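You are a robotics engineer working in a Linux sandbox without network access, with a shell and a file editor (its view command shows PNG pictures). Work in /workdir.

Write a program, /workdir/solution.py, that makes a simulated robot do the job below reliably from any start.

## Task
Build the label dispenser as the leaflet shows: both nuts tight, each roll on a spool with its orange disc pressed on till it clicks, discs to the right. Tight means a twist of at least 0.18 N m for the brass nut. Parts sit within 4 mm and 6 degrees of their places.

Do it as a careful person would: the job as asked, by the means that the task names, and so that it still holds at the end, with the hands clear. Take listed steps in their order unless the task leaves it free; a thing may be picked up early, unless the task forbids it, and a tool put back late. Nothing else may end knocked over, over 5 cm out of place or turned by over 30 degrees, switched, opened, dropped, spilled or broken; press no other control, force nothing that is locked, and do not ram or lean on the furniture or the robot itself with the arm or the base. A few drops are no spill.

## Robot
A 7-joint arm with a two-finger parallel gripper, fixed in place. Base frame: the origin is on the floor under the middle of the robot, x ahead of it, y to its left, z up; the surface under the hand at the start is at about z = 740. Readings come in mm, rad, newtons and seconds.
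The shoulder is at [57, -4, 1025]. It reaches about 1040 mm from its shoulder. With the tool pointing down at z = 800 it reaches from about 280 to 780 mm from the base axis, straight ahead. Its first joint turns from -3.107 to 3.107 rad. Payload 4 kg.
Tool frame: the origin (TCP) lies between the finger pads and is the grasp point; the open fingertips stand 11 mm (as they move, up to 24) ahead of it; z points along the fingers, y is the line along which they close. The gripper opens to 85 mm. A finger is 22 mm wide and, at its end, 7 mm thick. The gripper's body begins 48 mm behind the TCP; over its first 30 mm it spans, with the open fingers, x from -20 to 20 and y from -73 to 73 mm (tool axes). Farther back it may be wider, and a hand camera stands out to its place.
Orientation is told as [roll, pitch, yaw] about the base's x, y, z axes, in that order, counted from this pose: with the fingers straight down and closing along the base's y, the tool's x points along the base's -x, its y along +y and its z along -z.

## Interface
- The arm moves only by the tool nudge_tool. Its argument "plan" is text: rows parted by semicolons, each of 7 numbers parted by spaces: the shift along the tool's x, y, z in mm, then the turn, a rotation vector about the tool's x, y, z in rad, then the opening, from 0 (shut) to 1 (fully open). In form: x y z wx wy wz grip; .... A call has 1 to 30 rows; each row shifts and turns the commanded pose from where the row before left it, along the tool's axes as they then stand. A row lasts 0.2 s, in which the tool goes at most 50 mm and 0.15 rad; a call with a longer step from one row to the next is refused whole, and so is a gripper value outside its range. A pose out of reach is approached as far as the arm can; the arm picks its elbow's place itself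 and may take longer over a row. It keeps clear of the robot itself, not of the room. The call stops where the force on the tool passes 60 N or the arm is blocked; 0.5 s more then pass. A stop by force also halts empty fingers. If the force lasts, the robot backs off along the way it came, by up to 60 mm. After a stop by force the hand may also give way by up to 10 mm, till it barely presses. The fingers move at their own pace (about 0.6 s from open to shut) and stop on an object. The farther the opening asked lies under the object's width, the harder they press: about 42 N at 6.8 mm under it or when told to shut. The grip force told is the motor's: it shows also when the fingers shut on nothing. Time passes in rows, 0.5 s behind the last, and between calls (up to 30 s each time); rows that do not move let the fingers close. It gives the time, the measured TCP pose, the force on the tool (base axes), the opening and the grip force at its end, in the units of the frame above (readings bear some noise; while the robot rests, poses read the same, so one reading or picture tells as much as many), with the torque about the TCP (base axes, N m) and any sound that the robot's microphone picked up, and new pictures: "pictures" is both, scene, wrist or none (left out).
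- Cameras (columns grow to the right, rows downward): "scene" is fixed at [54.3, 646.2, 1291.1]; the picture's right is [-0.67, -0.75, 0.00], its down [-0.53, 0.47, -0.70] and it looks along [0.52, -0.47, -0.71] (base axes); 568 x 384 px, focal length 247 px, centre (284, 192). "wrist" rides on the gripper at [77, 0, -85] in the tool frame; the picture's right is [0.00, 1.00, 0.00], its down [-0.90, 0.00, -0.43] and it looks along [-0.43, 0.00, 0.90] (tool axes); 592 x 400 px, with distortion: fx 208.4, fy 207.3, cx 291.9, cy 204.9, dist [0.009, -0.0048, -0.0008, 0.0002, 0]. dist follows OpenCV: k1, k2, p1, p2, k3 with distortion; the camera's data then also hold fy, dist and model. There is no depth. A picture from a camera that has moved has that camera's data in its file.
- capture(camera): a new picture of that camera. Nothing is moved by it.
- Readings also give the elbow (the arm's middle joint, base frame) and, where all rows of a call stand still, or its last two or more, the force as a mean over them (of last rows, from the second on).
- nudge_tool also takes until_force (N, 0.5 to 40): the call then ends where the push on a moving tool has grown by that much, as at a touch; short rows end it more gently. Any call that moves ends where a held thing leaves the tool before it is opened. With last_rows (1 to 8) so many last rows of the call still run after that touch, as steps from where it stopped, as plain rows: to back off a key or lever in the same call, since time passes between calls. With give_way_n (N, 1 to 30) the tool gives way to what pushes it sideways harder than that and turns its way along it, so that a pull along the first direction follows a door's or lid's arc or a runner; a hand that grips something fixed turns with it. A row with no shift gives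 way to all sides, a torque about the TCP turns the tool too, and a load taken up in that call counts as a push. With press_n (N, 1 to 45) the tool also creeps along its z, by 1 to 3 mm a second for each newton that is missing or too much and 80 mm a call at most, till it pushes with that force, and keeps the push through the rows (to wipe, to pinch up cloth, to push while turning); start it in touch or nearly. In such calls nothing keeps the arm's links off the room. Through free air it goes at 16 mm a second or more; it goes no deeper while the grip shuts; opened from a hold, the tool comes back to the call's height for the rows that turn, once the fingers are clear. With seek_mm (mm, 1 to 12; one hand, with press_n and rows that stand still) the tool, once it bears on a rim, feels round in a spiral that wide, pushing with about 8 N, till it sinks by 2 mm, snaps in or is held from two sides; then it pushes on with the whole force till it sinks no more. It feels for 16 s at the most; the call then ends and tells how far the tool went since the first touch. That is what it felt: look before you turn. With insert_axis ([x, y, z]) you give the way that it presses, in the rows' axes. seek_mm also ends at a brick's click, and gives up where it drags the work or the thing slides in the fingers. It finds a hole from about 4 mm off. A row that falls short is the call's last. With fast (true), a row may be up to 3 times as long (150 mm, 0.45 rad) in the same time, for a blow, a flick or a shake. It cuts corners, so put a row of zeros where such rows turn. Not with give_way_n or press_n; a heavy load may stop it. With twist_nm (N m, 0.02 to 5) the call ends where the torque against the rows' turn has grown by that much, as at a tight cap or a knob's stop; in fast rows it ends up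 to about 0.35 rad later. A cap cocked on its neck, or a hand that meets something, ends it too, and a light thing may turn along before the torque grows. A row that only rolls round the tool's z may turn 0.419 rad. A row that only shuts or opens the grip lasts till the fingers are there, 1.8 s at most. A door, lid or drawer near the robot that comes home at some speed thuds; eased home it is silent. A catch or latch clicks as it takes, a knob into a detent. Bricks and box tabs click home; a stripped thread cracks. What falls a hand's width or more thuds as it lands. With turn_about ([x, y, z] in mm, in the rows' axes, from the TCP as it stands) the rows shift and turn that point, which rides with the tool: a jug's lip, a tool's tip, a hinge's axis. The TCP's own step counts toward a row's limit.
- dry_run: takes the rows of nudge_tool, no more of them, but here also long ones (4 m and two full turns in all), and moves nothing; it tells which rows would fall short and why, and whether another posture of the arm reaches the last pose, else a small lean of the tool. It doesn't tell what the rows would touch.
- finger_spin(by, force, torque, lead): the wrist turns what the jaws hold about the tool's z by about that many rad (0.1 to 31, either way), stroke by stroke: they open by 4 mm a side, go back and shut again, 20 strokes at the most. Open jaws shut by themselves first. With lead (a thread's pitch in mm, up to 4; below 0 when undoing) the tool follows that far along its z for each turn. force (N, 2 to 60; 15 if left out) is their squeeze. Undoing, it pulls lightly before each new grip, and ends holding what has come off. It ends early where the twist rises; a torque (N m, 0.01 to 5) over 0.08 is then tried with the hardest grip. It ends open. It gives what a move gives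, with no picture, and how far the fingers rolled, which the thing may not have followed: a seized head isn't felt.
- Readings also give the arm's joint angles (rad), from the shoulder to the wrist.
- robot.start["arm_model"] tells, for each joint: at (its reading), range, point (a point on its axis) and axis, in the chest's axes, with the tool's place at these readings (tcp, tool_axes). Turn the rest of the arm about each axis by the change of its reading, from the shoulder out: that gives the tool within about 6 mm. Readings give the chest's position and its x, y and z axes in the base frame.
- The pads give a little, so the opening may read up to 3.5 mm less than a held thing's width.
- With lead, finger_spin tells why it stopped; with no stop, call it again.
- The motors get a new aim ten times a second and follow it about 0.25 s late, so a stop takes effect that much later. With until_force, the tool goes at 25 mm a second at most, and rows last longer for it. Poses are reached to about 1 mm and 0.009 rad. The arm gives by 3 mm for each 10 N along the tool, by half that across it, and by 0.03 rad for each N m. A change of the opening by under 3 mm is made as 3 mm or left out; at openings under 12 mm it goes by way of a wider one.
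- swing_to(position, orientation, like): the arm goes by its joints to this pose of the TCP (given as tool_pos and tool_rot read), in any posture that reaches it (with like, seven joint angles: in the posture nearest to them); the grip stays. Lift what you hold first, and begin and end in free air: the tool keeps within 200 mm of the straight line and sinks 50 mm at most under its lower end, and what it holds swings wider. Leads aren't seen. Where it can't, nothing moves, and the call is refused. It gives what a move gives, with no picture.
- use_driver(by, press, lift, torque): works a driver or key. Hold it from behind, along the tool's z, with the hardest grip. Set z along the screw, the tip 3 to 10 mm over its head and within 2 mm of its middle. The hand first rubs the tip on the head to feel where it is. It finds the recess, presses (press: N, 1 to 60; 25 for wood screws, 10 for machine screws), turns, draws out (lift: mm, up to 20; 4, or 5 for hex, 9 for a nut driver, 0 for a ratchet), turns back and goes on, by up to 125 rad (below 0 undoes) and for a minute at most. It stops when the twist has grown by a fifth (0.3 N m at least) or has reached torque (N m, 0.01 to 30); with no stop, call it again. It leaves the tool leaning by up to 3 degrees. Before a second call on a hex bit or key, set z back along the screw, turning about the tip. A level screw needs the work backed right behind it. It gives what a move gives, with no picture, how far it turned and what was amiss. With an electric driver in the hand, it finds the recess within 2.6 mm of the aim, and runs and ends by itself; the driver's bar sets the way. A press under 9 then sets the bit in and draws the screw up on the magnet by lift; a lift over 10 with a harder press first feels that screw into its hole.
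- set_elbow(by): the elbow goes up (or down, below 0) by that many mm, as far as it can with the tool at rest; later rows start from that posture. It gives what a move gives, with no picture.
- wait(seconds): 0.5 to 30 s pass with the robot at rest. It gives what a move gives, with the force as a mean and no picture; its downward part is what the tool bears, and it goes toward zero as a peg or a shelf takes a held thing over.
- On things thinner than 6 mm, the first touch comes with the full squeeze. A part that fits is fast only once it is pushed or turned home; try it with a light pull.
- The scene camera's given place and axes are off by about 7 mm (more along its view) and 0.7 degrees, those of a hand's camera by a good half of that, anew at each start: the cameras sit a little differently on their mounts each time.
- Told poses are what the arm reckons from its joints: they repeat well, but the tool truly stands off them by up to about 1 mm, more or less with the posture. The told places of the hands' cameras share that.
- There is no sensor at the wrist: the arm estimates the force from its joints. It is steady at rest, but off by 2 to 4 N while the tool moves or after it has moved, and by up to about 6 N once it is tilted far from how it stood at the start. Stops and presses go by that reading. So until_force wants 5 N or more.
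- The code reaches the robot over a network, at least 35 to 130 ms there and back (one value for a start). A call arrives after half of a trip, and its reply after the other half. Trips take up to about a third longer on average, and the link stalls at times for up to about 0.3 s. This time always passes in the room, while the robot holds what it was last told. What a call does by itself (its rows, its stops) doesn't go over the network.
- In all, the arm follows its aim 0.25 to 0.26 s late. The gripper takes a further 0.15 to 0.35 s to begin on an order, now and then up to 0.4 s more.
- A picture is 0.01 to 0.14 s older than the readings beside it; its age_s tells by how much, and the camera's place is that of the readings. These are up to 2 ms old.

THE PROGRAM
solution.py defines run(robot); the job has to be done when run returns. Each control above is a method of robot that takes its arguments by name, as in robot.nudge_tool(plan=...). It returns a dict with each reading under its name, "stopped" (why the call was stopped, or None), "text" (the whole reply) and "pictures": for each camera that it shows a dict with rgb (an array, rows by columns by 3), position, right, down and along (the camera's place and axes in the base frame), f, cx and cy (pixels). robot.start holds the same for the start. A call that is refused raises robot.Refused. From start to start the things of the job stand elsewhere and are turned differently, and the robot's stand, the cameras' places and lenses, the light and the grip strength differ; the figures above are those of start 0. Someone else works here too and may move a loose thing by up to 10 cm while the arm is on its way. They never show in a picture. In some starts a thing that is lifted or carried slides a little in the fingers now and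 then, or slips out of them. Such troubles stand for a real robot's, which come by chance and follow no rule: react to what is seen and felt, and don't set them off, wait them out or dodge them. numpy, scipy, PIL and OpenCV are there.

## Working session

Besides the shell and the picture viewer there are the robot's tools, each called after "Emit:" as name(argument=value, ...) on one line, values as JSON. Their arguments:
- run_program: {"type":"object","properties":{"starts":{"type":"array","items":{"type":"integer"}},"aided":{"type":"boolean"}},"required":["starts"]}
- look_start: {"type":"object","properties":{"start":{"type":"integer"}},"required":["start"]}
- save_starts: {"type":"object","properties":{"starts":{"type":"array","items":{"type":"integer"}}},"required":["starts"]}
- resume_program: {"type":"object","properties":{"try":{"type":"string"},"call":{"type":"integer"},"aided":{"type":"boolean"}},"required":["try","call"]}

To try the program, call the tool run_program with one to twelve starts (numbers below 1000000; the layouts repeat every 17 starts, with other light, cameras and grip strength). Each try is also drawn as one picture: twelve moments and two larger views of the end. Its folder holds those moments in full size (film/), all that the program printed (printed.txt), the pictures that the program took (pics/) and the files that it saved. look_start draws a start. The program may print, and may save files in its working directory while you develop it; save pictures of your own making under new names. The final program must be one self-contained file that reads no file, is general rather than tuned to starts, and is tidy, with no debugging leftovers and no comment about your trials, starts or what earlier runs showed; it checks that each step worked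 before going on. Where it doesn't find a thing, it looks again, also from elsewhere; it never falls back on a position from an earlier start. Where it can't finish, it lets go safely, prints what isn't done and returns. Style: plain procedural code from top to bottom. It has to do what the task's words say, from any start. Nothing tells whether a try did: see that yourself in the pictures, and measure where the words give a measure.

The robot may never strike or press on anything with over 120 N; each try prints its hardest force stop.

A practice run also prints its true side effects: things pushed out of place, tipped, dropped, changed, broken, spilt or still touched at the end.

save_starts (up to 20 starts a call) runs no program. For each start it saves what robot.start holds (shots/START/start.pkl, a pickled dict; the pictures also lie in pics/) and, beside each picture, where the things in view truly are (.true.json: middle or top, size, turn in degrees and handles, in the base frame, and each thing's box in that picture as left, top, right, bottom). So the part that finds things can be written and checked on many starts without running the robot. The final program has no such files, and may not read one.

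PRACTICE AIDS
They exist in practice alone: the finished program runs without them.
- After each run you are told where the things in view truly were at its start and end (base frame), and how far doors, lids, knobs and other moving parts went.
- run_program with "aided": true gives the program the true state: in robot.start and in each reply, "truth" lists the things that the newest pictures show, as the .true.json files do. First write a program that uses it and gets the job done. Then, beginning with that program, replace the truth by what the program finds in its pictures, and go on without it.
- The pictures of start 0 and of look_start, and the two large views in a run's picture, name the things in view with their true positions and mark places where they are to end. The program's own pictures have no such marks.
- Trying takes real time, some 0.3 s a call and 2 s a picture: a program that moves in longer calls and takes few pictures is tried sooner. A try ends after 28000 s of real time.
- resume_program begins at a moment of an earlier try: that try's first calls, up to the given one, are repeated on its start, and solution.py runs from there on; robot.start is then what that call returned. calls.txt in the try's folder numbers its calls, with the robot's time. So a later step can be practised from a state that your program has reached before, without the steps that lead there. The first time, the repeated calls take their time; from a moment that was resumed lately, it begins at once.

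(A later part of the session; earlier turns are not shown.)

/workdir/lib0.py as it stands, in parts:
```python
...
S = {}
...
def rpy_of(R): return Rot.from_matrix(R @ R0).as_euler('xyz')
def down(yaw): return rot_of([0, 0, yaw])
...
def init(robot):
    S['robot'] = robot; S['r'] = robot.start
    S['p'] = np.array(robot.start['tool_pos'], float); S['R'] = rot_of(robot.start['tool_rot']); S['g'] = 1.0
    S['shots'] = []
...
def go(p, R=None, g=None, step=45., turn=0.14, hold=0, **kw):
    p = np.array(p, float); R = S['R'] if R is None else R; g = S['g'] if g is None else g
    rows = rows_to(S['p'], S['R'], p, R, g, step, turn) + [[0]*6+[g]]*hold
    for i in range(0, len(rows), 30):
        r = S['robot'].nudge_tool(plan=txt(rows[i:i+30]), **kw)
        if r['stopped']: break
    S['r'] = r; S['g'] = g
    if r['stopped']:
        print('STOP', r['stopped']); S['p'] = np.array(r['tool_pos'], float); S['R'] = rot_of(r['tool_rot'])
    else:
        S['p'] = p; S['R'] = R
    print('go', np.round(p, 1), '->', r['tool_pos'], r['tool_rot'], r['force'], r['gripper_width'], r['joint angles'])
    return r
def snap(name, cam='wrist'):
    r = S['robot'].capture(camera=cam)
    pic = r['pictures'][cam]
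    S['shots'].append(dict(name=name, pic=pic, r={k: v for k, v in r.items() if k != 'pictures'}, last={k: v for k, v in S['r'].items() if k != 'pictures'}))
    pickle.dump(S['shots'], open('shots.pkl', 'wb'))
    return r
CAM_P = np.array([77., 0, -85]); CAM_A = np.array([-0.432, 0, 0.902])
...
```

View /workdir/tmp/a.png

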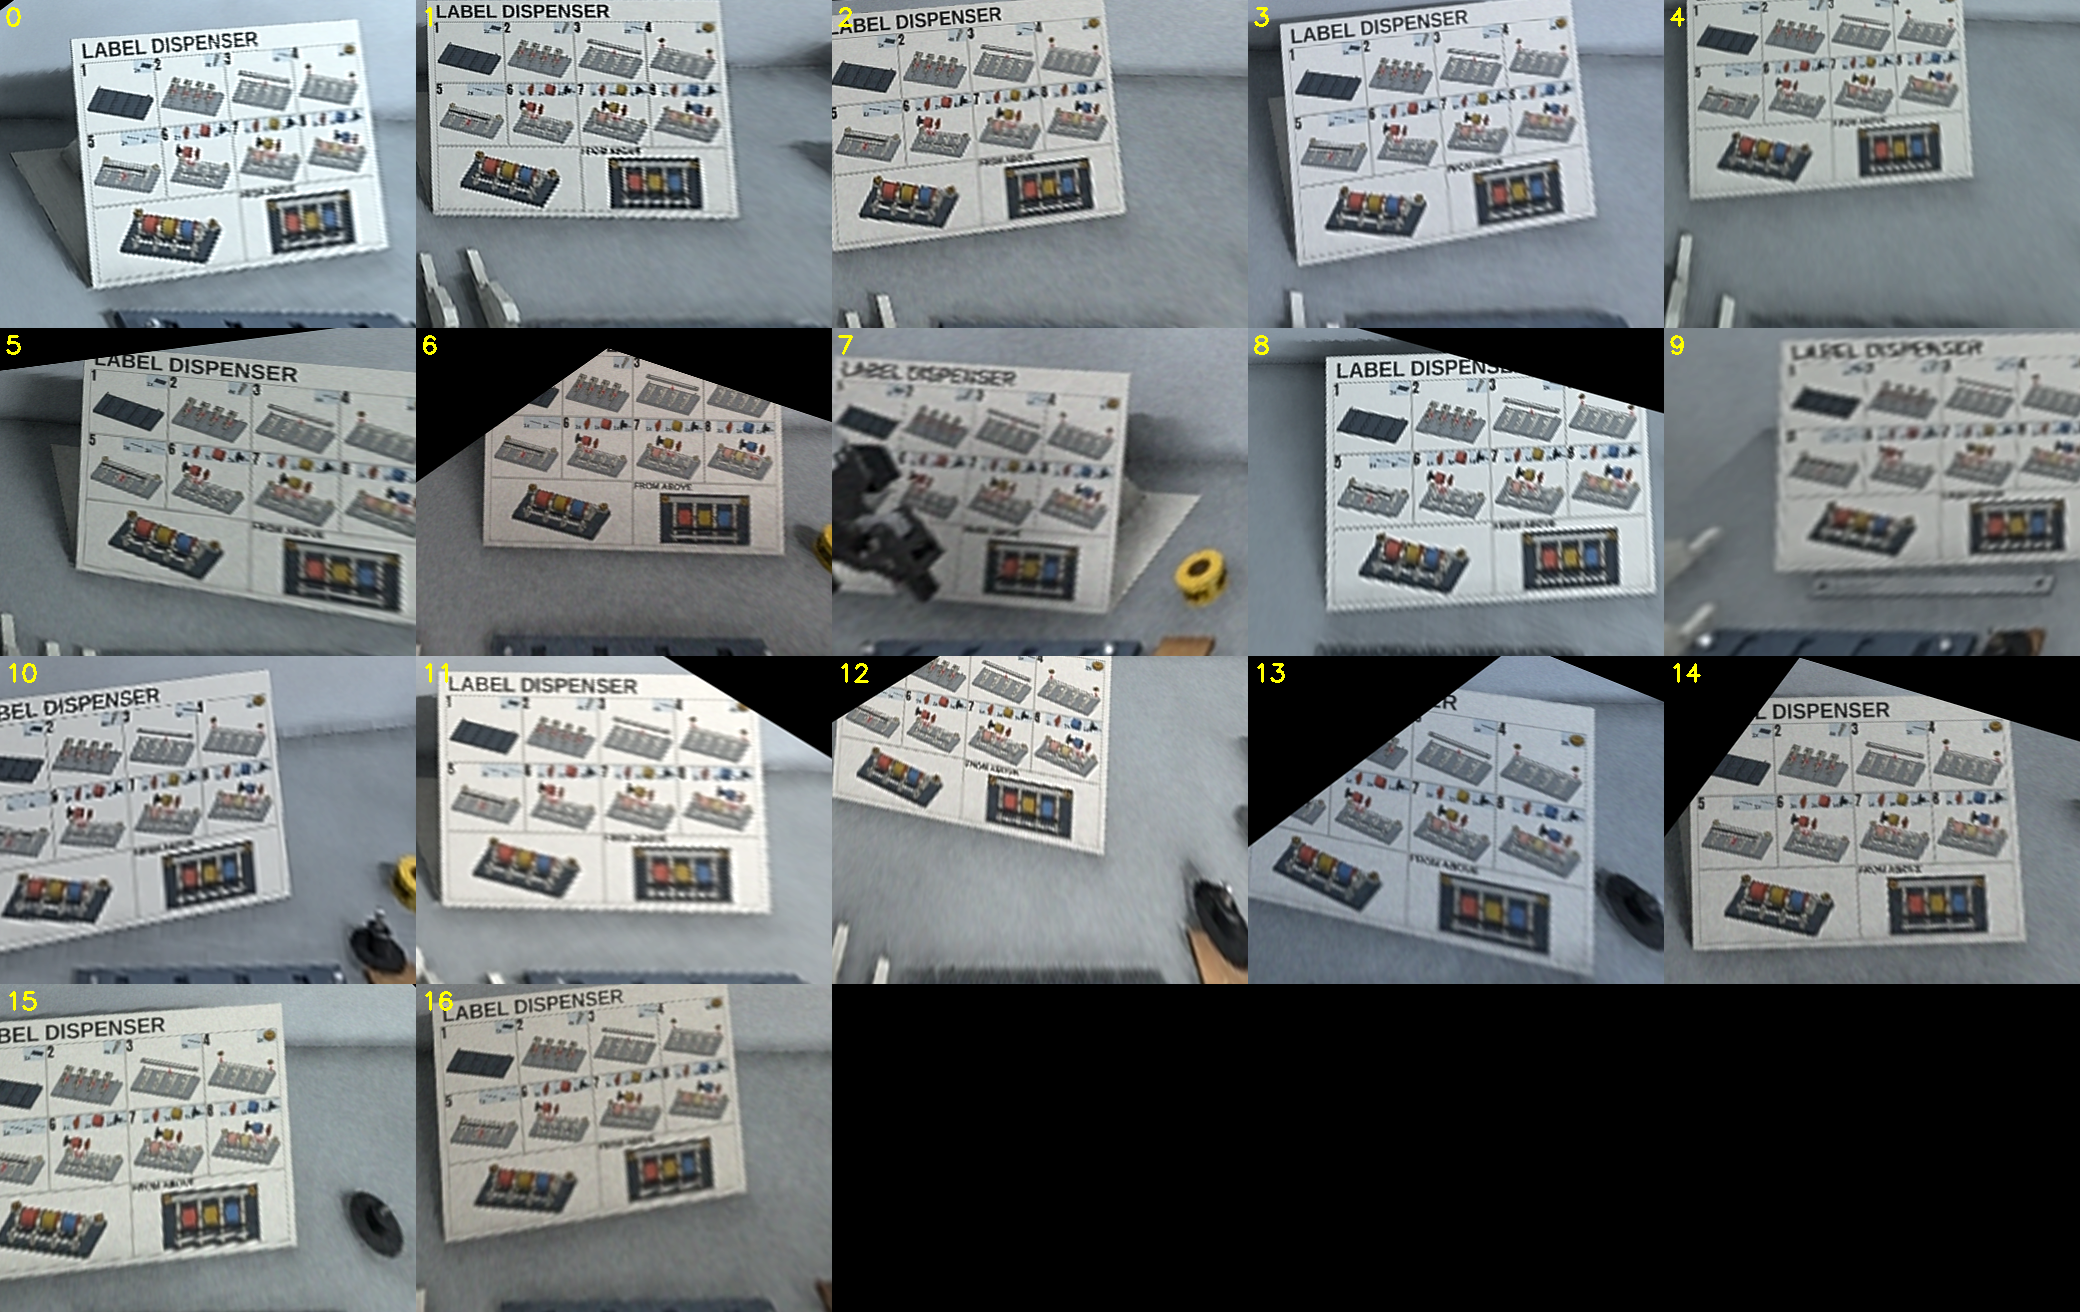

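```bash
cd /workdir && sed -i "s/^    print('go', np.round/    log('go', np.round/" lib0.py && cat >> lib0.py <<'EOF'
def log(*a):
    with open('log.txt', 'a') as f: print(*a, file=f)
def swing(p, R, like=None):
    kw = dict(like=like) if like is not None else {}
    r = S['robot'].swing_to(position=[float(x) for x in p], orientation=[float(x) for x in rpy_of(R)], **kw)
    S['p'] = np.array(p, float); S['R'] = R; S['r'] = r
    log('swing', r['tool_pos'], r['joint angles'], r['stopped'])
def side_view(target, az, pitch, dist):
    """camera on top, looking along azimuth az, pitch from the vertical"""
    d = np.array([np.cos(az), np.sin(az), 0]); z = np.array([0, 0, 1.])
    t = pitch + np.arcsin(0.432) - 0.35
    tz = d*np.sin(t) - z*np.cos(t); tx = d*np.cos(t) + z*np.sin(t)
    R = np.stack([tx, np.cross(tz, tx), tz], 1)
    c = np.array(target, float) - (d*np.sin(pitch) - z*np.cos(pitch))*dist
    return c - R @ CAM_P, R
EOF
cat > e1.py <<'EOF'
def run(robot):
    init(robot)
    B = np.array([469., 405, 740]); u = np.array([.7071, -.7071, 0]); v = np.array([.7071, .7071, 0]); z = np.array([0, 0, 1.])
    def top(name, t, h, yaw, off=25):
        R = down(np.radians(yaw)); p = np.array([t[0], t[1], 740 + h]) - R[:, 0]*(77 - off)
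        go(p, R, hold=2); snap(name)
    top('base', B - 30*v, 150, 45)
    top('base', B - 30*v, 150, 135)
    top('base', B - 30*v, 150, 90)
    top('base', B - 30*v, 150, -45)
    top('base', B - 30*v, 150, 0)
    top('base', B - 100*u, 90, 45)
    top('base', B, 90, 45)
    top('base', B + 100*u, 90, 45)
    top('base', B + 100*u + 30*v, 80, -45)
    top('spool', [510, 150], 110, 0)
    top('spool', [576, 210], 110, 45)
    top('roll', [540, 46], 70, 0)
    top('disc', [440, 45], 60, 0)
    top('rod', [322, 195], 100, 45, 0)
    top('rod', [322+60, 195-60], 60, 45, 0)
    top('rod', [322-60, 195+60], 60, 45, 0)
    top('nut', [204, 301], 40, 45)
    top('bar', [371-115, 298+83], 50, 45)
    top('bar', [371-115, 298+83], 100, 45)
    top('plate', [187, 609], 100, 45)
    top('plate', [288, 559], 100, 45)
    top('plate', [288, 559], 100, 135)
    top('plate', [187, 609], 100, 135)
    go(S['p'] + 100*z)
    for name, t, az, pitch, dist in [('plate', [187, 609, 770], -41, 62, 170), ('plate', [187, 609, 770], -41, 45, 160), ('disc', [106, 495, 748], 0, 55, 160), ('nut', [204, 301, 748], -45, 55, 160), ('spool', [510, 150, 780], 20, 62, 160), ('stud', B + 140*u + 68*v + 30*z, 45, 55, 190)]:
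        p, R = side_view(t, np.radians(az), np.radians(pitch), dist)
        try:
            swing(p + 110*z, R); go(p, hold=2); snap(name); go(p + 110*z)
        except robot.Refused as e: print(name, e)
EOF
cat lib0.py e1.py > solution.py
```

```text
(no output)
```

Emit:
run_program(starts=[0], aided=true)

```text
start 0: the program ran to its end; ended at 92 s after 62 calls; force stops 0; side effects: none; picture: runs/005_start0/film.png
truly, at the start (base frame, mm): dispenser base middle [469.0, 405.0, 763.0], turned -45.0 degrees; side plate middle [187.0, 609.0, 769.0], turned -41.0 degrees; side plate middle [239.0, 585.0, 769.0], turned -57.0 degrees; side plate middle [288.0, 559.0, 769.0], turned -45.0 degrees; side plate middle [312.0, 528.0, 769.0], turned -52.0 degrees; locking bar middle [371.0, 298.0, 746.0], turned -36.0 degrees; steel rod middle [339.0, 210.0, 757.0], turned 41.0 degrees; rubber rod middle [306.0, 181.0, 757.0], turned 41.0 degrees; spool middle [510.0, 150.0, 780.0], turned -48.0 degrees; red label roll middle [649.0, 35.0, 760.0], turned 129.0 degrees; spool middle [576.0, 210.0, 780.0], turned -48.0 degrees; yellow label roll middle [709.0, 153.0, 760.0], turned 80.0 degrees; spool middle [643.0, 270.0, 780.0], turned -48.0 degrees; blue label roll middle [540.0, 46.0, 760.0], turned 162.0 degrees; brass nut middle [38.0, 452.0, 747.0], turned 39.0 degrees; brass nut middle [204.0, 301.0, 747.0], turned -89.0 degrees
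truly, at the end (base frame, mm): dispenser base middle [469.0, 405.0, 763.0], turned -45.0 degrees; side plate middle [187.0, 609.0, 769.0], turned -41.0 degrees; side plate middle [239.0, 585.0, 769.0], turned -57.0 degrees; side plate middle [288.0, 559.0, 769.0], turned -45.0 degrees; side plate middle [312.0, 528.0, 769.0], turned -52.0 degrees; locking bar middle [371.0, 298.0, 746.0], turned -36.0 degrees; steel rod middle [339.0, 210.0, 757.0], turned 41.0 degrees; rubber rod middle [306.0, 181.0, 757.0], turned 41.0 degrees; spool middle [510.0, 150.0, 780.0], turned -48.0 degrees; red label roll middle [649.0, 35.0, 760.0], turned 129.0 degrees; spool middle [576.0, 210.0, 780.0], turned -48.0 degrees; yellow label roll middle [709.0, 153.0, 760.0], turned 80.0 degrees; spool middle [643.0, 270.0, 780.0], turned -48.0 degrees; blue label roll middle [540.0, 46.0, 760.0], turned 162.0 degrees; brass nut middle [38.0, 452.0, 747.0], turned 39.0 degrees; brass nut middle [204.0, 301.0, 747.0], turned -89.0 degrees
plate it found no way there; nothing moved
plate it found no way there; nothing moved
spool it found no way there; nothing moved
```

```bash
cd /workdir && cat > mont.py <<'EOF'
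import sys,pickle,cv2,numpy as np
# mont.py run out scale cols crop idx...
sh=pickle.load(open(sys.argv[1]+'/shots.pkl','rb')); out,sc,cols,crop=sys.argv[2],float(sys.argv[3]),int(sys.argv[4]),sys.argv[5]
idx=[int(i) for i in sys.argv[6:]] or range(len(sh))
ims=[]
for i in idx:
    im=sh[i]['pic']['rgb'][:,:,::-1]
    if crop!='-':
        a,b,c,d=map(int,crop.split(',')); im=im[b:d,a:c]
    im=cv2.resize(im,None,fx=sc,fy=sc,interpolation=cv2.INTER_CUBIC if sc>=1 else cv2.INTER_AREA)
    im=(255*(im/255.)**0.75).astype('uint8')
    cv2.putText(im,f"{i} {sh[i]['name']}",(3,14),0,0.5,(0,255,255),1); ims.append(im)
h=max(i.shape[0] for i in ims);w=max(i.shape[1] for i in ims)
ims=[cv2.copyMakeBorder(i,0,h-i.shape[0],0,w-i.shape[1],cv2.BORDER_CONSTANT) for i in ims]
while len(ims)%cols: ims.append(np.zeros_like(ims[0]))
cv2.imwrite(out,np.vstack([np.hstack(ims[i:i+cols]) for i in range(0,len(ims),cols)]))
EOF
python3 mont.py runs/005_start0 tmp/a.png 0.68 5 0,0,592,320; cat runs/005_start0/log.txt | cut -c1-170 | tail -22;  python3 -c "
import pickle
sh=pickle.load(open('runs/005_start0/shots.pkl','rb'))
for s in sh:
    for t in s['r']['truth']:
        if 'disc' in t['name'] or 'rack' in t['name'] or 'hold' in t['name']: print(s['name'],t)
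" | sort -u -k2 | head"
```

```text
bash: unexpected EOF while looking for matching `"'
```

View /workdir/tmp/a.png

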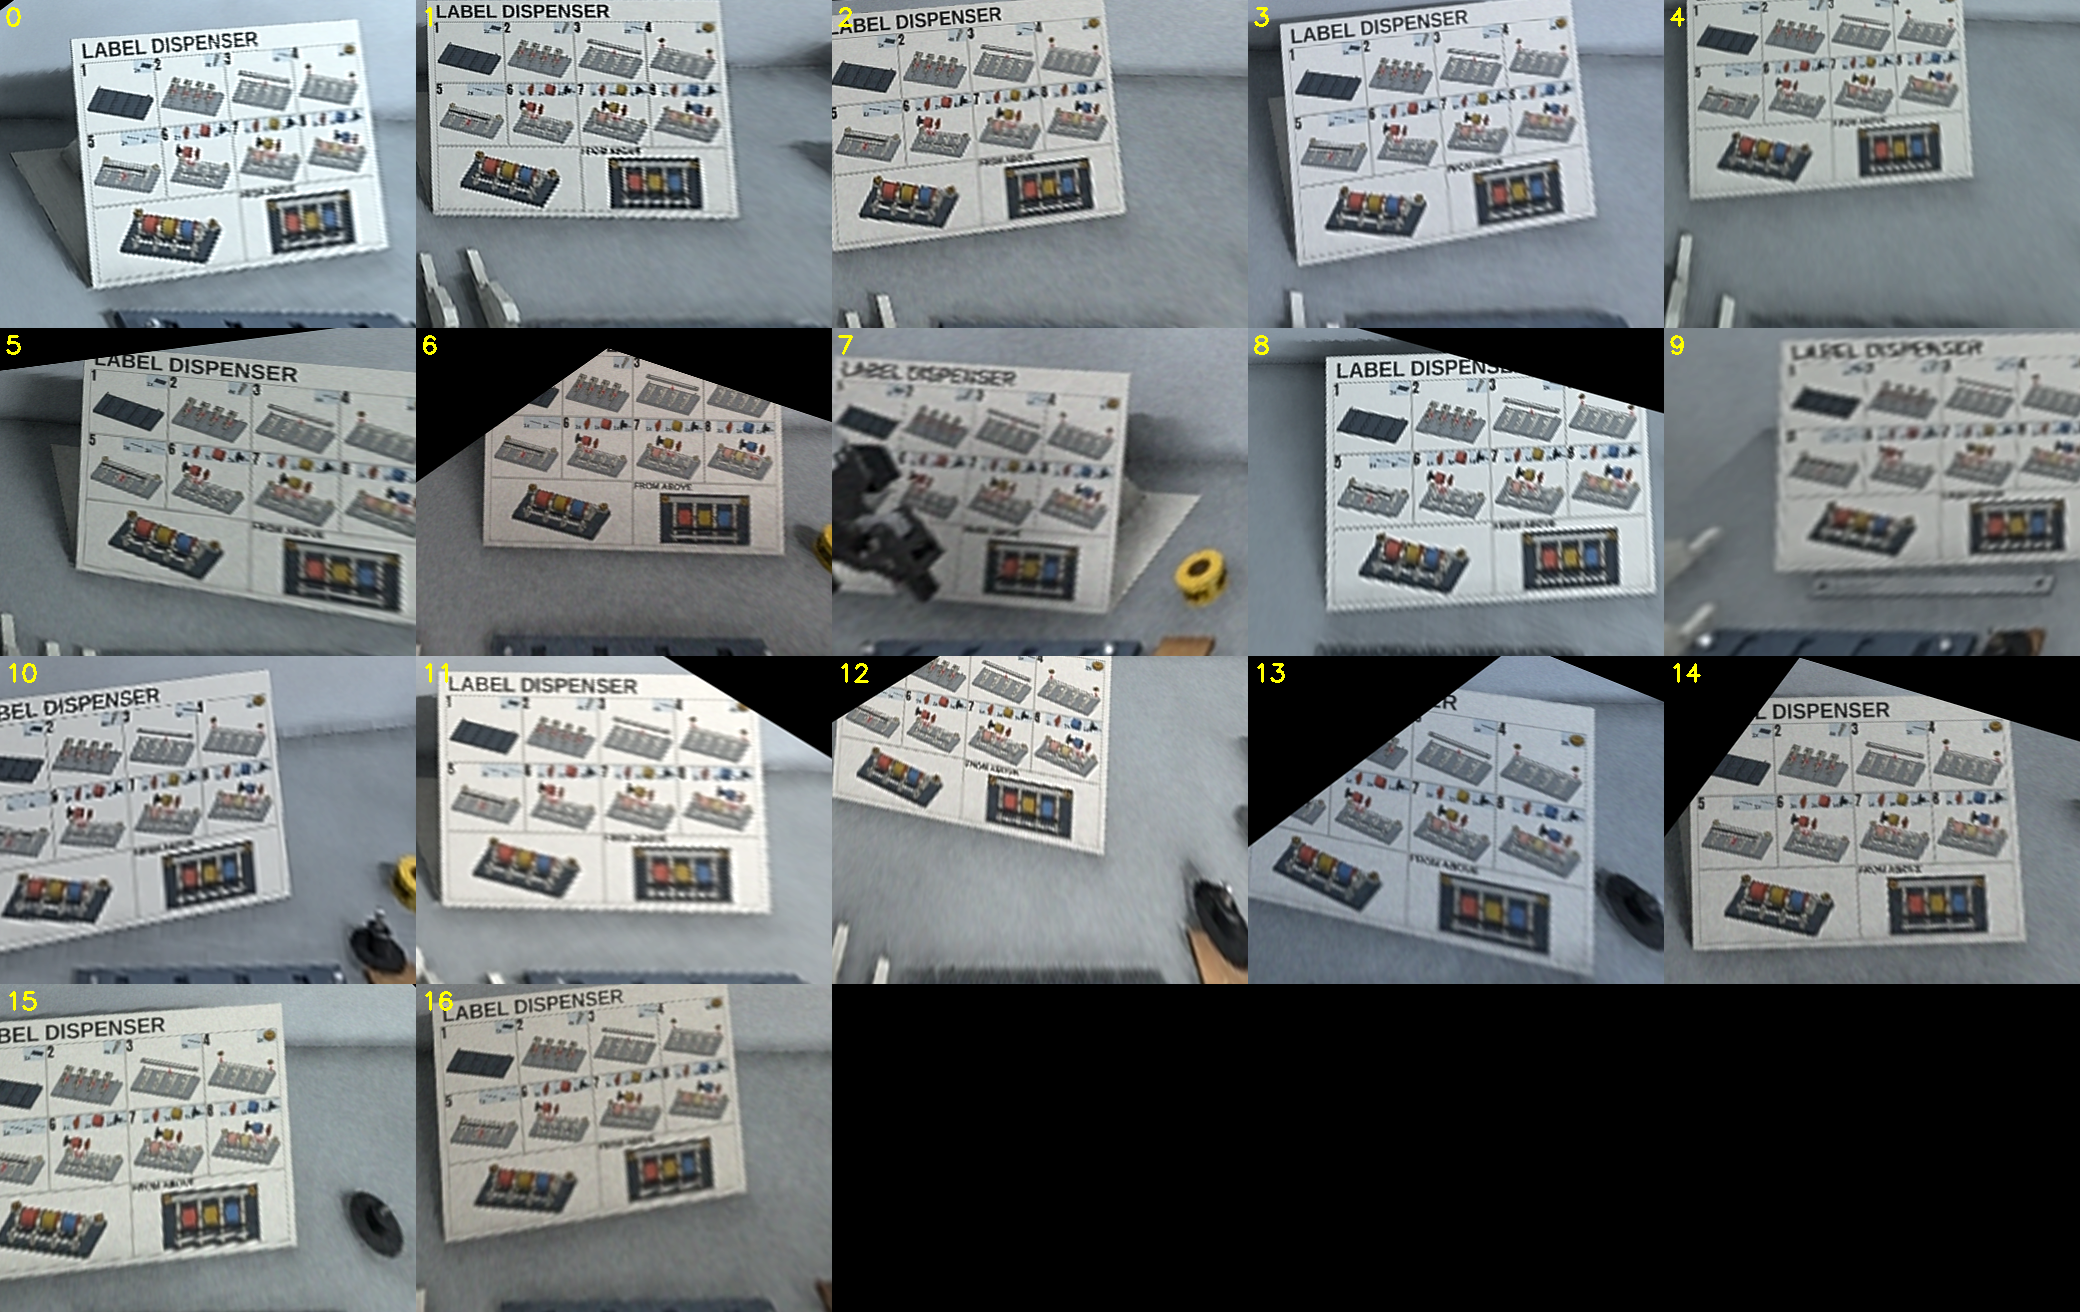

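```bash
cd /workdir && cat > mont.py <<'EOF'
import sys,pickle,cv2,numpy as np
# mont.py run out scale cols crop idx...
sh=pickle.load(open(sys.argv[1]+'/shots.pkl','rb')); out,sc,cols,crop=sys.argv[2],float(sys.argv[3]),int(sys.argv[4]),sys.argv[5]
idx=[int(i) for i in sys.argv[6:]] or range(len(sh))
ims=[]
for i in idx:
    im=sh[i]['pic']['rgb'][:,:,::-1]
    if crop!='-':
        a,b,c,d=map(int,crop.split(',')); im=im[b:d,a:c]
    im=cv2.resize(im,None,fx=sc,fy=sc,interpolation=cv2.INTER_CUBIC if sc>=1 else cv2.INTER_AREA)
    im=(255*(im/255.)**0.75).astype('uint8')
    cv2.putText(im,f"{i} {sh[i]['name']}",(3,14),0,0.5,(0,255,255),1); ims.append(im)
h=max(i.shape[0] for i in ims);w=max(i.shape[1] for i in ims)
ims=[cv2.copyMakeBorder(i,0,h-i.shape[0],0,w-i.shape[1],cv2.BORDER_CONSTANT) for i in ims]
while len(ims)%cols: ims.append(np.zeros_like(ims[0]))
cv2.imwrite(out,np.vstack([np.hstack(ims[i:i+cols]) for i in range(0,len(ims),cols)]))
EOF
python3 mont.py runs/005_start0 tmp/a.png 0.6 5 0,0,592,320; cat runs/005_start0/log.txt | cut -c1-170 | tail -12;  python3 - <<'EOF'
import pickle
sh=pickle.load(open('runs/005_start0/shots.pkl','rb'))
print({str(t) for s in sh for t in s['r']['truth'] if 'disc' in t['name'] or 'rack' in t['name'] or 'hold' in t['name']})
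print({t['name'] for s in sh for t in s['r']['truth']})
EOF
```

```text
go [251.2 595.8 840. ] -> [470.9, 524.1, 843.5] [0.007, 0.0, 1.288] [-0.3, 0.1, -0.4] 85.1 [0.588, 1.407, -1.618, 0.768, 1.482, 1.719, 3.061]
go [150.2 645.8 840. ] -> [470.9, 528.1, 843.7] [0.007, 0.0, 1.286] [0.4, 0.4, -1.6] 85.1 [0.613, 1.466, -1.798, 0.747, 1.66, 1.801, 3.065]
go [150.2 645.8 940. ] -> [471.8, 526.8, 854.1] [0.007, -0.002, 1.277] [-0.1, 0.6, -0.9] 85.1 [0.618, 1.459, -1.831, 0.737, 1.682, 1.826, 3.065]
swing [10.8, 495.2, 841.4] [1.888, 1.161, -0.517, 1.283, 1.154, 1.806, -2.698] None
go [ 11.1 495.  730.9] -> [11.0, 496.1, 751.6] [0.101, 1.075, -3.054] [1.8, -5.1, 42.4] 85.6 [1.946, 1.332, -0.401, 1.18, 1.124, 1.714, -2.688]
go [ 11.1 495.  840.9] -> [11.0, 494.2, 840.7] [0.005, 1.054, -3.133] [0.8, 0.9, -0.9] 85.1 [1.951, 1.127, -0.379, 1.292, 1.065, 1.723, -2.658]
swing [137.0, 368.2, 841.0] [2.065, 1.114, 0.557, 1.395, 0.178, 1.548, -2.435] None
go [136.9 368.1 730.9] -> [141.4, 370.8, 765.6] [-0.208, 1.092, 2.169] [-2.0, 1.1, 58.6] 86.5 [2.075, 1.29, 0.553, 1.339, 0.141, 1.475, -2.562]
go [136.9 368.1 840.9] -> [137.1, 368.4, 841.1] [-0.002, 1.053, 2.354] [0.0, -1.1, -2.3] 85.1 [2.065, 1.11, 0.559, 1.396, 0.173, 1.546, -2.431]
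swing [531.5, 269.7, 880.3] [0.168, 0.705, -0.14, 2.368, 0.487, -0.944, 0.051] None
go [531.6 269.6 770.1] -> [531.8, 269.8, 772.6] [0.009, 1.063, -2.349] [0.2, -1.2, 5.8] 85.6 [0.194, 1.075, -0.099, 2.321, 0.442, -1.244, 0.22]
go [531.6 269.6 880.1] -> [531.4, 269.5, 880.3] [-0.004, 1.056, -2.362] [0.1, 0.7, -0.4] 85.1 [0.166, 0.71, -0.138, 2.372, 0.485, -0.958, 0.056]
set()
{'spool', 'dispenser base', 'side plate', 'brass nut', 'rubber rod', 'yellow label roll', 'locking bar', 'red label roll', 'steel rod', 'blue label roll'}
```

View /workdir/tmp/a.png

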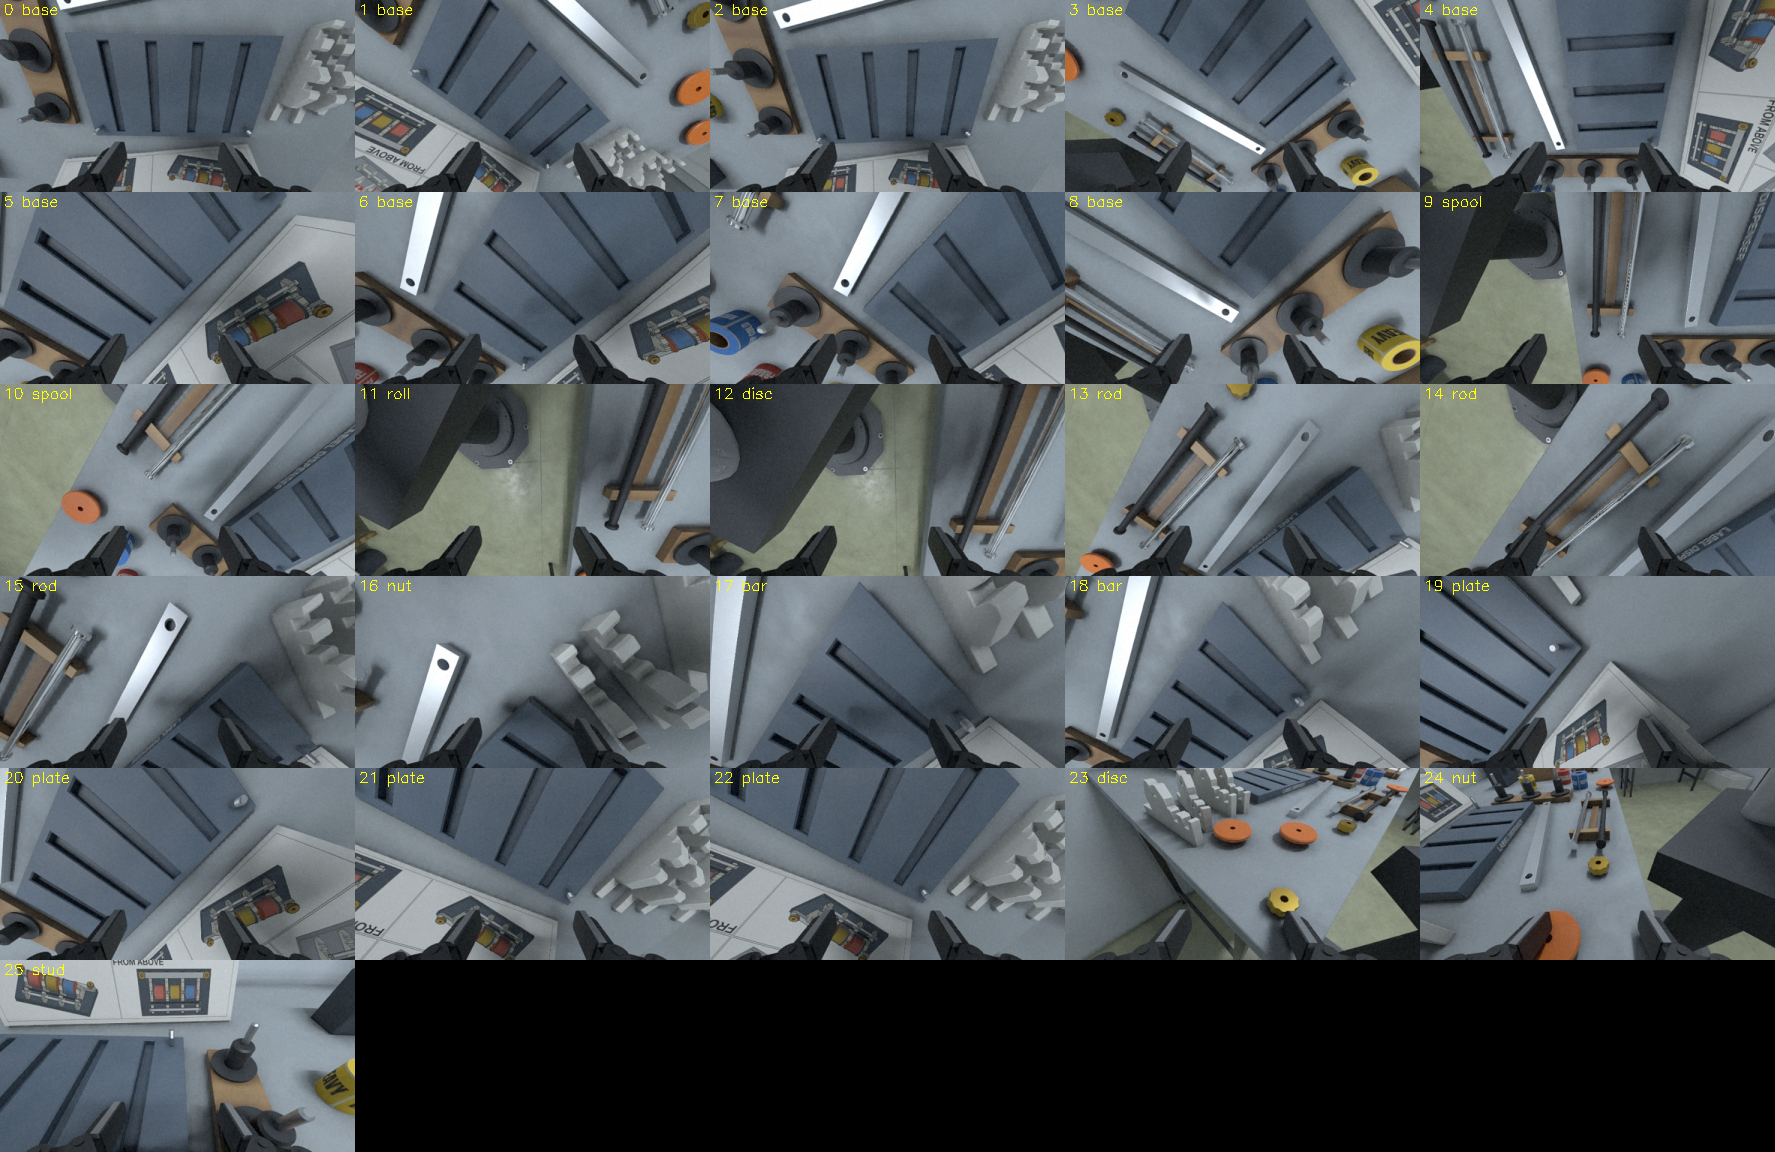

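```bash
cd /workdir && cat > lib1.py <<'EOF'
import numpy as np, cv2, pickle
from scipy.spatial.transform import Rotation as Rot
Z = np.array([0., 0., 1.])
R0 = np.diag([-1., 1., -1.])
S = {}
def log(*a):
    with open('log.txt', 'a') as f: print(*a, file=f)
def rot_of(rpy): return Rot.from_euler('xyz', rpy).as_matrix() @ R0
def rpy_of(R): return Rot.from_matrix(R @ R0).as_euler('xyz')
def Rv(v): return cv2.Rodrigues(np.array(v, float))[0]
def vec(R): return Rot.from_matrix(R).as_rotvec()
def flat(a): return np.array([np.cos(a), np.sin(a), 0.])
def hand(az, tilt=0.):
    """camera toward az; fingers lean toward az by tilt"""
    d = flat(az); x = d*np.cos(tilt) + Z*np.sin(tilt); z = d*np.sin(tilt) - Z*np.cos(tilt)
    return np.stack([x, np.cross(z, x), z], 1)
def fk(q):
    m = S['arm']; R = np.eye(3); t = m['chest'].copy(); ax = []; pt = []
    for a, p, d in zip(m['axis'], m['point'], q - m['at']):
        ax.append(R @ a); pt.append(R @ p + t); T = Rv(a*d); t = t + R @ (p - T @ p); R = R @ T
    return R @ m['tcp'] + t, R @ m['tool_axes'].T, np.array(ax), np.array(pt)
def ik(p, R, q, n=12):
    q = q.copy(); lo, hi = S['arm']['range'].T
    for _ in range(n):
        a, A, ax, pt = fk(q)
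        e = np.r_[(p - a)/300, vec(R @ A.T)]; J = np.c_[np.cross(ax, a - pt)/300, ax].T
        P = J.T @ np.linalg.inv(J @ J.T + 1e-4*np.eye(6))
        dq = P @ e; q = q + dq*min(1, 0.4/max(1e-9, abs(dq).max()))
    return q, np.linalg.norm(e)
def init(robot):
    S['robot'] = robot; note(robot.start); S['g'] = 1.0; S['shots'] = []
    S['p'], S['R'] = S['mp'], S['mR']
    S['arm'] = {k: np.array(v, float) for k, v in robot.start['arm_model'].items()}
    S['arm']['chest'] = np.array(robot.start['chest position'], float)
def note(r):
    S['r'] = r; S['mp'] = np.array(r['tool_pos'], float); S['mR'] = rot_of(r['tool_rot']); S['q'] = np.array(r['joint angles'], float)
def txt(rows): return '; '.join(' '.join('%.4f' % v for v in r) for r in rows)
def path(p0, A, p, R, extra=0., step=45., turn=0.14):
    c = np.cross(A[:, 2], R[:, 2]); s = np.linalg.norm(c)
    lean = c/max(s, 1e-9)*np.arctan2(s, A[:, 2] @ R[:, 2])
    roll = vec((Rv(lean) @ A).T @ R)[2] + extra
    n = int(max(1, np.ceil(np.linalg.norm(p - p0)/step), np.ceil(np.hypot(np.linalg.norm(lean), roll)/turn)))
    return [(p0 + (p - p0)*k, Rv(lean*k) @ A @ Rv(Z*roll*k)) for k in np.arange(1, n + 1)/n]
def rows_of(poses, g):
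    p, R = S['p'], S['R']; rows = []
    for a, A in poses:
        rows.append([*(R.T @ (a - p)), *vec(R.T @ A), g]); p, R = a, A
    return rows
def send(poses, g=None, **kw):
    g = S['g'] if g is None else g
    for i in range(0, len(poses), 30):
        r = S['robot'].nudge_tool(plan=txt(rows_of(poses[i:i+30], g)), **kw)
        note(r); S['g'] = g; S['p'], S['R'] = poses[i:i+30][-1]
        log('go', np.round(S['p'], 1), 'err', np.round(S['mp'] - S['p'], 1), np.round(vec(S['mR'] @ S['R'].T), 3), 'F', r['force'], r['wrist_torque'], r['gripper_width'], np.round(S['q'], 2), r['stopped'] or '', [l for l in r['text'].split('\n')[12:] if 'chest' not in l])
        if r['stopped'] or np.linalg.norm(S['mp'] - S['p']) > 4 or np.linalg.norm(vec(S['mR'] @ S['R'].T)) > 0.04:
            log('SHORT', r['text'])
            S['p'], S['R'] = S['mp'], S['mR']; break
    return r
def go(p, R=None, g=None, hold=0, step=45., **kw):
    p = np.array(p, float); R = S['R'] if R is None else R
    q = S['q']
    for a, A in path(S['p'], S['R'], p, R): q, _ = ik(a, A, q, 3)
    extra = 0.
    if abs(q[6]) > np.pi + 0.1:
        extra = 2*np.pi*np.sign(q[6])*ROLL
    return send(path(S['p'], S['R'], p, R, extra, step) + [(p, R)]*hold, g, **kw)
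ROLL = 1
def snap(name, cam='wrist'):
    r = S['robot'].capture(camera=cam)
    pic = r['pictures'][cam]
    S['shots'].append(dict(name=name, pic=pic, r={k: v for k, v in r.items() if k != 'pictures'}, last={k: v for k, v in S['r'].items() if k != 'pictures'}))
    pickle.dump(S['shots'], open('shots.pkl', 'wb'))
    return r
CAM_P = np.array([77., 0, -85])
EOF
python3 - <<'EOF'
from lib1 import *
class Rb: pass
rb=Rb(); rb.start=pickle.load(open('shots/0/start.pkl','rb')); init(rb)
sh=pickle.load(open('runs/005_start0/shots.pkl','rb'))
for s in sh[::4]:
    l=s['last']; p,R,ax,pt=fk(np.array(l['joint angles'])); print(np.round(p-l['tool_pos'],1),np.round(vec(R@rot_of(l['tool_rot']).T),4), ax[6]@R[:,2])
    c=s['pic']; Rt=rot_of(l['tool_rot']); print('   cam',np.round(Rt.T@(c['position']-l['tool_pos']),2),np.round(Rt.T@c['along'],4),np.round(Rt.T@c['right'],4))
p,R,ax,pt=fk(np.zeros(7)); print(np.round(p,1),np.round(R,3),np.round(ax,3),np.round(pt,1))
EOF
```

```text
[ 0.5 -0.3 -0. ] [ 0.001   0.0002 -0.0005] -1.00000053
   cam [ 76.76  -0.56 -84.05] [-0.4323  0.0011  0.9018] [ 6.0000e-04  1.0001e+00 -9.0000e-04]
[0.1 0.1 0. ] [-0.001  -0.0005  0.0012] -1.0000005299999999
   cam [ 76.49   0.21 -84.12] [-0.431   0.0025  0.9025] [ 0.0015  1.     -0.0021]
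[ 0.3 -0.4 -0.3] [-0.0011  0.0003 -0.0015] -1.0000005299999992
   cam [ 77.04   0.54 -84.23] [-0.4293  0.0011  0.9033] [ 4.0e-04  1.0e+00 -1.1e-03]
[ 0.  -0.5 -0.2] [-0.0022  0.0004 -0.001 ] -1.00000053
   cam [ 76.31   0.42 -84.05] [-0.4306  0.0019  0.9025] [ 4.e-04  1.e+00 -2.e-03]
[0.5 0.1 0.1] [-0.0004 -0.002  -0.0004] -1.0000005299999999
   cam [ 76.47  -0.16 -84.36] [-0.4329  0.0016  0.9015] [ 0.0011  0.9999 -0.0013]
[0.1 0.1 0.4] [ 0.0015 -0.0002  0.0002] -1.0000005299999999
   cam [ 76.25  -0.37 -84.32] [-0.4314  0.0021  0.9022] [ 0.002   1.0001 -0.0014]
[-0.6  0.5 -0.4] [-0.0019  0.0012  0.0009] -1.0000005299999992
   cam [ 76.53   0.21 -84.29] [-0.4294 -0.0026  0.9031] [-0.0014  0.9999  0.0023]
[6.0000e+01 1.5000e+00 2.0695e+03] [[-1. -0. -0.]
 [ 0. -1.  0.]
 [-0.  0.  1.]] [[ 0.  0.  1.]
 [-0.  1.  0.]
 [ 0. -0. -1.]
 [ 0.  1. -0.]
 [ 0.  0. -1.]
 [ 0.  1.  0.]
 [ 0. -0. -1.]] [[ 6.0000e+01  1.0000e-01  8.9640e+02]
 [ 6.0000e+01 -5.3000e+00  1.0248e+03]
 [ 6.0000e+01 -1.1700e+01  1.2352e+03]
 [ 6.0000e+01 -5.2000e+00  1.4456e+03]
 [ 6.0000e+01  1.1000e+00  1.6540e+03]
 [ 6.0100e+01  1.3000e+00  1.7600e+03]
 [ 6.0100e+01  1.5000e+00  1.9274e+03]]
```

```bash
cd /workdir && cat > e1.py <<'EOF'
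def run(robot):
    init(robot)
    B = np.array([469., 405, 740]); u = np.array([.7071, -.7071, 0]); v = np.array([.7071, .7071, 0]); z = Z
    def top(name, t, h, az, off=25):
        R = hand(np.radians(az)); p = np.array([t[0], t[1], 740 + h]) - R[:, 0]*(77 - off)
        go(p, R, hold=2); snap(name)
    top('base', B - 30*v, 190, 45)
    top('base', B - 30*v, 150, 135)
    top('base', B - 30*v, 150, 90)
    top('base', B - 30*v, 150, -45)
    top('base', B - 30*v, 150, 0)
    top('base', B - 100*u - 30*v, 90, 45)
    top('base', B - 20*v, 90, 45)
    top('base', B + 100*u - 20*v, 90, 45)
    top('base', B + 100*u + 30*v, 100, -45)
    top('spool', [510, 150], 110, 0)
    top('spool', [576, 210], 110, 45)
    top('roll', [540, 46], 70, 0)
    top('disc', [445, 55], 60, 0)
    top('rod', [322, 195], 110, 45, -40)
    top('rod', [322+60, 195-60], 60, 45, -30)
    top('rod', [322-60, 195+60], 60, 45, -30)
    top('nut', [204, 301], 45, 45, 0)
    top('bar', [371-115, 298+83], 50, 45)
    top('bar', [371-115, 298+83], 100, 45)
    top('plate', [187, 609], 100, 45)
    top('plate', [288, 559], 100, 45)
    top('plate', [288, 559], 100, 135)
    top('plate', [187, 609], 100, 135)
    def side(name, t, az, tilt, dist, h):
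        R = hand(np.radians(az), np.radians(tilt)); p = np.array([t[0], t[1], 740 + h]) - flat(np.radians(az))*dist
        go(S['p']*[1, 1, 0] + 900*z); go(p*[1, 1, 0] + 900*z, R); go(p, hold=2); snap(name)
    side('plate', [187, 609], -41, 30, 70, 25)
    side('plate', [187, 609], -41, 45, 80, 25)
    side('plate', [187, 609], -10, 45, 90, 25)
    side('disc', [106, 495], 60, 70, 120, 25)
    side('nut', [38, 452], 80, 70, 70, 25)
    side('spool', [510, 150], 0, 60, 75, 60)
    side('spool', [510, 150], 0, 75, 85, 60)
    side('rod', [322-60, 195+60], -45, 50, 100, 30)
    side('stud', B + 140*u + 68*v, 45, 65, 90, 45)
EOF
cat lib1.py e1.py > solution.py
```

```text
(no output)
```

Emit:
run_program(starts=[0], aided=true)

```text
start 0: the program ran to its end; ended at 117 s after 84 calls; force stops 0; side effects: ld spool1 is still touched; picture: runs/006_start0/film.png
truly, at the start (base frame, mm): dispenser base middle [469.0, 405.0, 763.0], turned -45.0 degrees; side plate middle [187.0, 609.0, 769.0], turned -41.0 degrees; side plate middle [239.0, 585.0, 769.0], turned -57.0 degrees; side plate middle [288.0, 559.0, 769.0], turned -45.0 degrees; side plate middle [312.0, 528.0, 769.0], turned -52.0 degrees; locking bar middle [371.0, 298.0, 746.0], turned -36.0 degrees; steel rod middle [339.0, 210.0, 757.0], turned 41.0 degrees; rubber rod middle [306.0, 181.0, 757.0], turned 41.0 degrees; spool middle [510.0, 150.0, 780.0], turned -48.0 degrees; red label roll middle [649.0, 35.0, 760.0], turned 129.0 degrees; spool middle [576.0, 210.0, 780.0], turned -48.0 degrees; yellow label roll middle [709.0, 153.0, 760.0], turned 80.0 degrees; spool middle [643.0, 270.0, 780.0], turned -48.0 degrees; blue label roll middle [540.0, 46.0, 760.0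], turned 162.0 degrees; brass nut middle [38.0, 452.0, 747.0], turned 39.0 degrees; brass nut middle [204.0, 301.0, 747.0], turned -89.0 degrees
truly, at the end (base frame, mm): dispenser base middle [469.0, 405.0, 763.0], turned -45.0 degrees; side plate middle [187.0, 609.0, 769.0], turned -41.0 degrees; side plate middle [239.0, 585.0, 769.0], turned -57.0 degrees; side plate middle [288.0, 559.0, 769.0], turned -45.0 degrees; side plate middle [312.0, 528.0, 769.0], turned -52.0 degrees; locking bar middle [371.0, 298.0, 746.0], turned -36.0 degrees; steel rod middle [339.0, 210.0, 757.0], turned 41.0 degrees; rubber rod middle [306.0, 181.0, 757.0], turned 41.0 degrees; spool middle [510.0, 150.0, 780.0], turned -48.0 degrees; spool middle [577.0, 210.0, 780.0], turned -48.0 degrees; yellow label roll middle [709.0, 153.0, 760.0], turned 80.0 degrees; spool middle [643.0, 270.0, 780.0], turned -48.0 degrees; brass nut middle [38.0, 452.0, 747.0], turned 39.0 degrees; brass nut middle [204.0, 301.0, 747.0], turned -89.0 degrees; clip disc middle [106.0, 495.0, 748.0], turned -166.0 degrees; clip disc middle [165.0, 404.0, 748.0], turned -1.0 degrees
```

```bash
cd /workdir && python3 mont.py runs/006_start0 tmp/a.png 0.5 6 0,0,592,330; grep -c SHORT runs/006_start0/log.txt; grep '^go' runs/006_start0/log.txt | cut -c1-200 | sed 's/  */ /g' | awk 'NR%3==1'
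```

```text
14
go [411. 347. 930.] err [-0.3 0.7 -0.5] [-0.001 0.001 0. ] F [0.3, 0.6, -2.6] [0.06, -0.24, 0.16] 85.1 [ 0.36 0.65 -0.72 1.5 0.45 1.16 -0.37] []
go [411. 420.6 890. ] err [-0.2 0.5 -0.1] [0.001 0.001 0.004] F [2.3, -0.1, -1.4] [0.13, 0.03, 0.19] 85.1 [ 0.72 0.72 -0.27 1.35 0.2 1.09 -1.8 ] []
go [418.1 354.1 830. ] err [ 0. -0.2 -0.3] [-0.003 -0. 0. ] F [0.5, -1.1, 0.4] [0.1, 0.17, 0.2] 85.1 [ 0.4 0.8 -0.65 1.59 0.56 0.95 -0.45] []
go [458. 150. 850.] err [-0.2 0.2 -0.4] [-0.002 -0.002 0.004] F [1.3, 1.0, -1.3] [-0.13, 0.28, 0.16] 85.1 [ 0. 0.59 -0.52 1.85 0.4 0.8 -0.73] []
go [393. 55. 800.] err [-0.1 0.5 -0.6] [ 0.002 -0.002 0.006] F [0.2, 0.4, -0.2] [0.06, -0.02, 0.18] 85.1 [-0.17 0.56 -0.45 2.19 0.5 0.49 -0.65] []
go [186.3 179.3 800. ] err [ 0.2 -0.2 -0.2] [0. 0. 0.002] F [0.2, 1.0, -0.9] [-0.03, -0.06, 0.24] 85.1 [ 0.08 1.02 -1.5 2.53 1.29 1.09 -1.73] []
go [219.2 344.2 840. ] err [-0.7 -0. -0.5] [0. 0. 0.002] F [-0.2, -0.2, -1.5] [-0.01, -0.14, 0.16] 85.1 [ 0.33 1.06 -1.46 2. 1.14 1.27 -1.45] []
go [324.8 522.2 840. ] err [-1. -0. -0.5] [-0. 0.006 0.001] F [-1.5, -1.8, -0.6] [0.21, -0.35, 0.19] 85.1 [ 0.59 1.32 -1.5 1.23 1.3 1.59 0.55] []
go [134.2 654.9 900. ] err [ 14.7 -15.8 -2.7] [-0.11 0.222 0.484] F [1.0, 0.6, -1.9] [-0.04, 0.01, 0.14] 85.1 [ 1.59 1.38 -1.56 0.03 1.91 2.03 -1.68] []
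go [126.6 661.5 900. ] err [ 7.3 -10.5 -65.9] [0.014 0.443 0.447] F [0.2, 0.8, -2.3] [-0.25, -0.1, 0.04] 85.1 [ 1.62 1.46 -1.56 0.02 1.9 1.95 -1.74] []
go [ 98.4 624.6 900. ] err [0.2 0.5 0.4] [0.004 0.005 0. ] F [-0.1, 0.0, -2.1] [-0.06, -0.18, 0.07] 85.1 [ 1.57 1.33 -1.16 0.67 1.7 2.05 -2.23] []
go [ 67.6 487.2 900. ] err [-0.5 -0.1 -0.4] [0.006 0.002 0.001] F [0.0, 0.3, -0.9] [0.07, -0.05, 0.03] 85.1 [ 1.46 0.93 -0.99 2.03 1.64 1.67 0.93] []
go [ 54.6 432.7 900. ] err [ 0. 0. -0.3] [0. 0. 0.] F [1.0, 1.7, 2.2] [-0.23, 0.26, 0.16] 85.1 [ 1.64 0.92 -0.89 2.38 1.74 1.74 2.13] []
go [ 53.9 432.3 900. ] err [ 0. -0.3 -0.2] [0. 0. 0.] F [1.9, 1.4, 0.8] [-0.09, 0.22, 0.11] 85.1 [ 1.64 0.92 -0.89 2.38 1.74 1.74 2.12] []
go [ 53.9 432. 900. ] err [-0.1 -0.1 1. ] [0. 0. 0.] F [2.2, 1.6, 0.8] [-0.09, 0.27, 0.08] 85.1 [ 1.64 0.92 -0.89 2.38 1.74 1.74 2.13] []
go [ 53.7 431.9 900. ] err [0.1 0. 0.1] [0. 0. 0.] F [1.9, 1.2, 1.1] [-0.11, 0.29, 0.15] 85.1 [ 1.64 0.92 -0.89 2.38 1.74 1.74 2.12] []
go [191.3 325.7 900. ] err [0. 0.5 1. ] [-0.002 -0.004 0. ] F [0.3, -0.5, -1.6] [-0.17, -0.17, -0.07] 85.1 [ 1.07 1.05 -1.06 1.64 0.95 1.97 3.06] []
go [552.4 290.4 785. ] err [ 1.9 0.6 17.6] [-0.059 -0.05 0.001] F [-0.4, 1.3, 28.7] [-2.35, -0.68, -0.01] 85.1 [-0.48 1.7 -1.26 2.26 3.02 1.05 -1.42] []
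```

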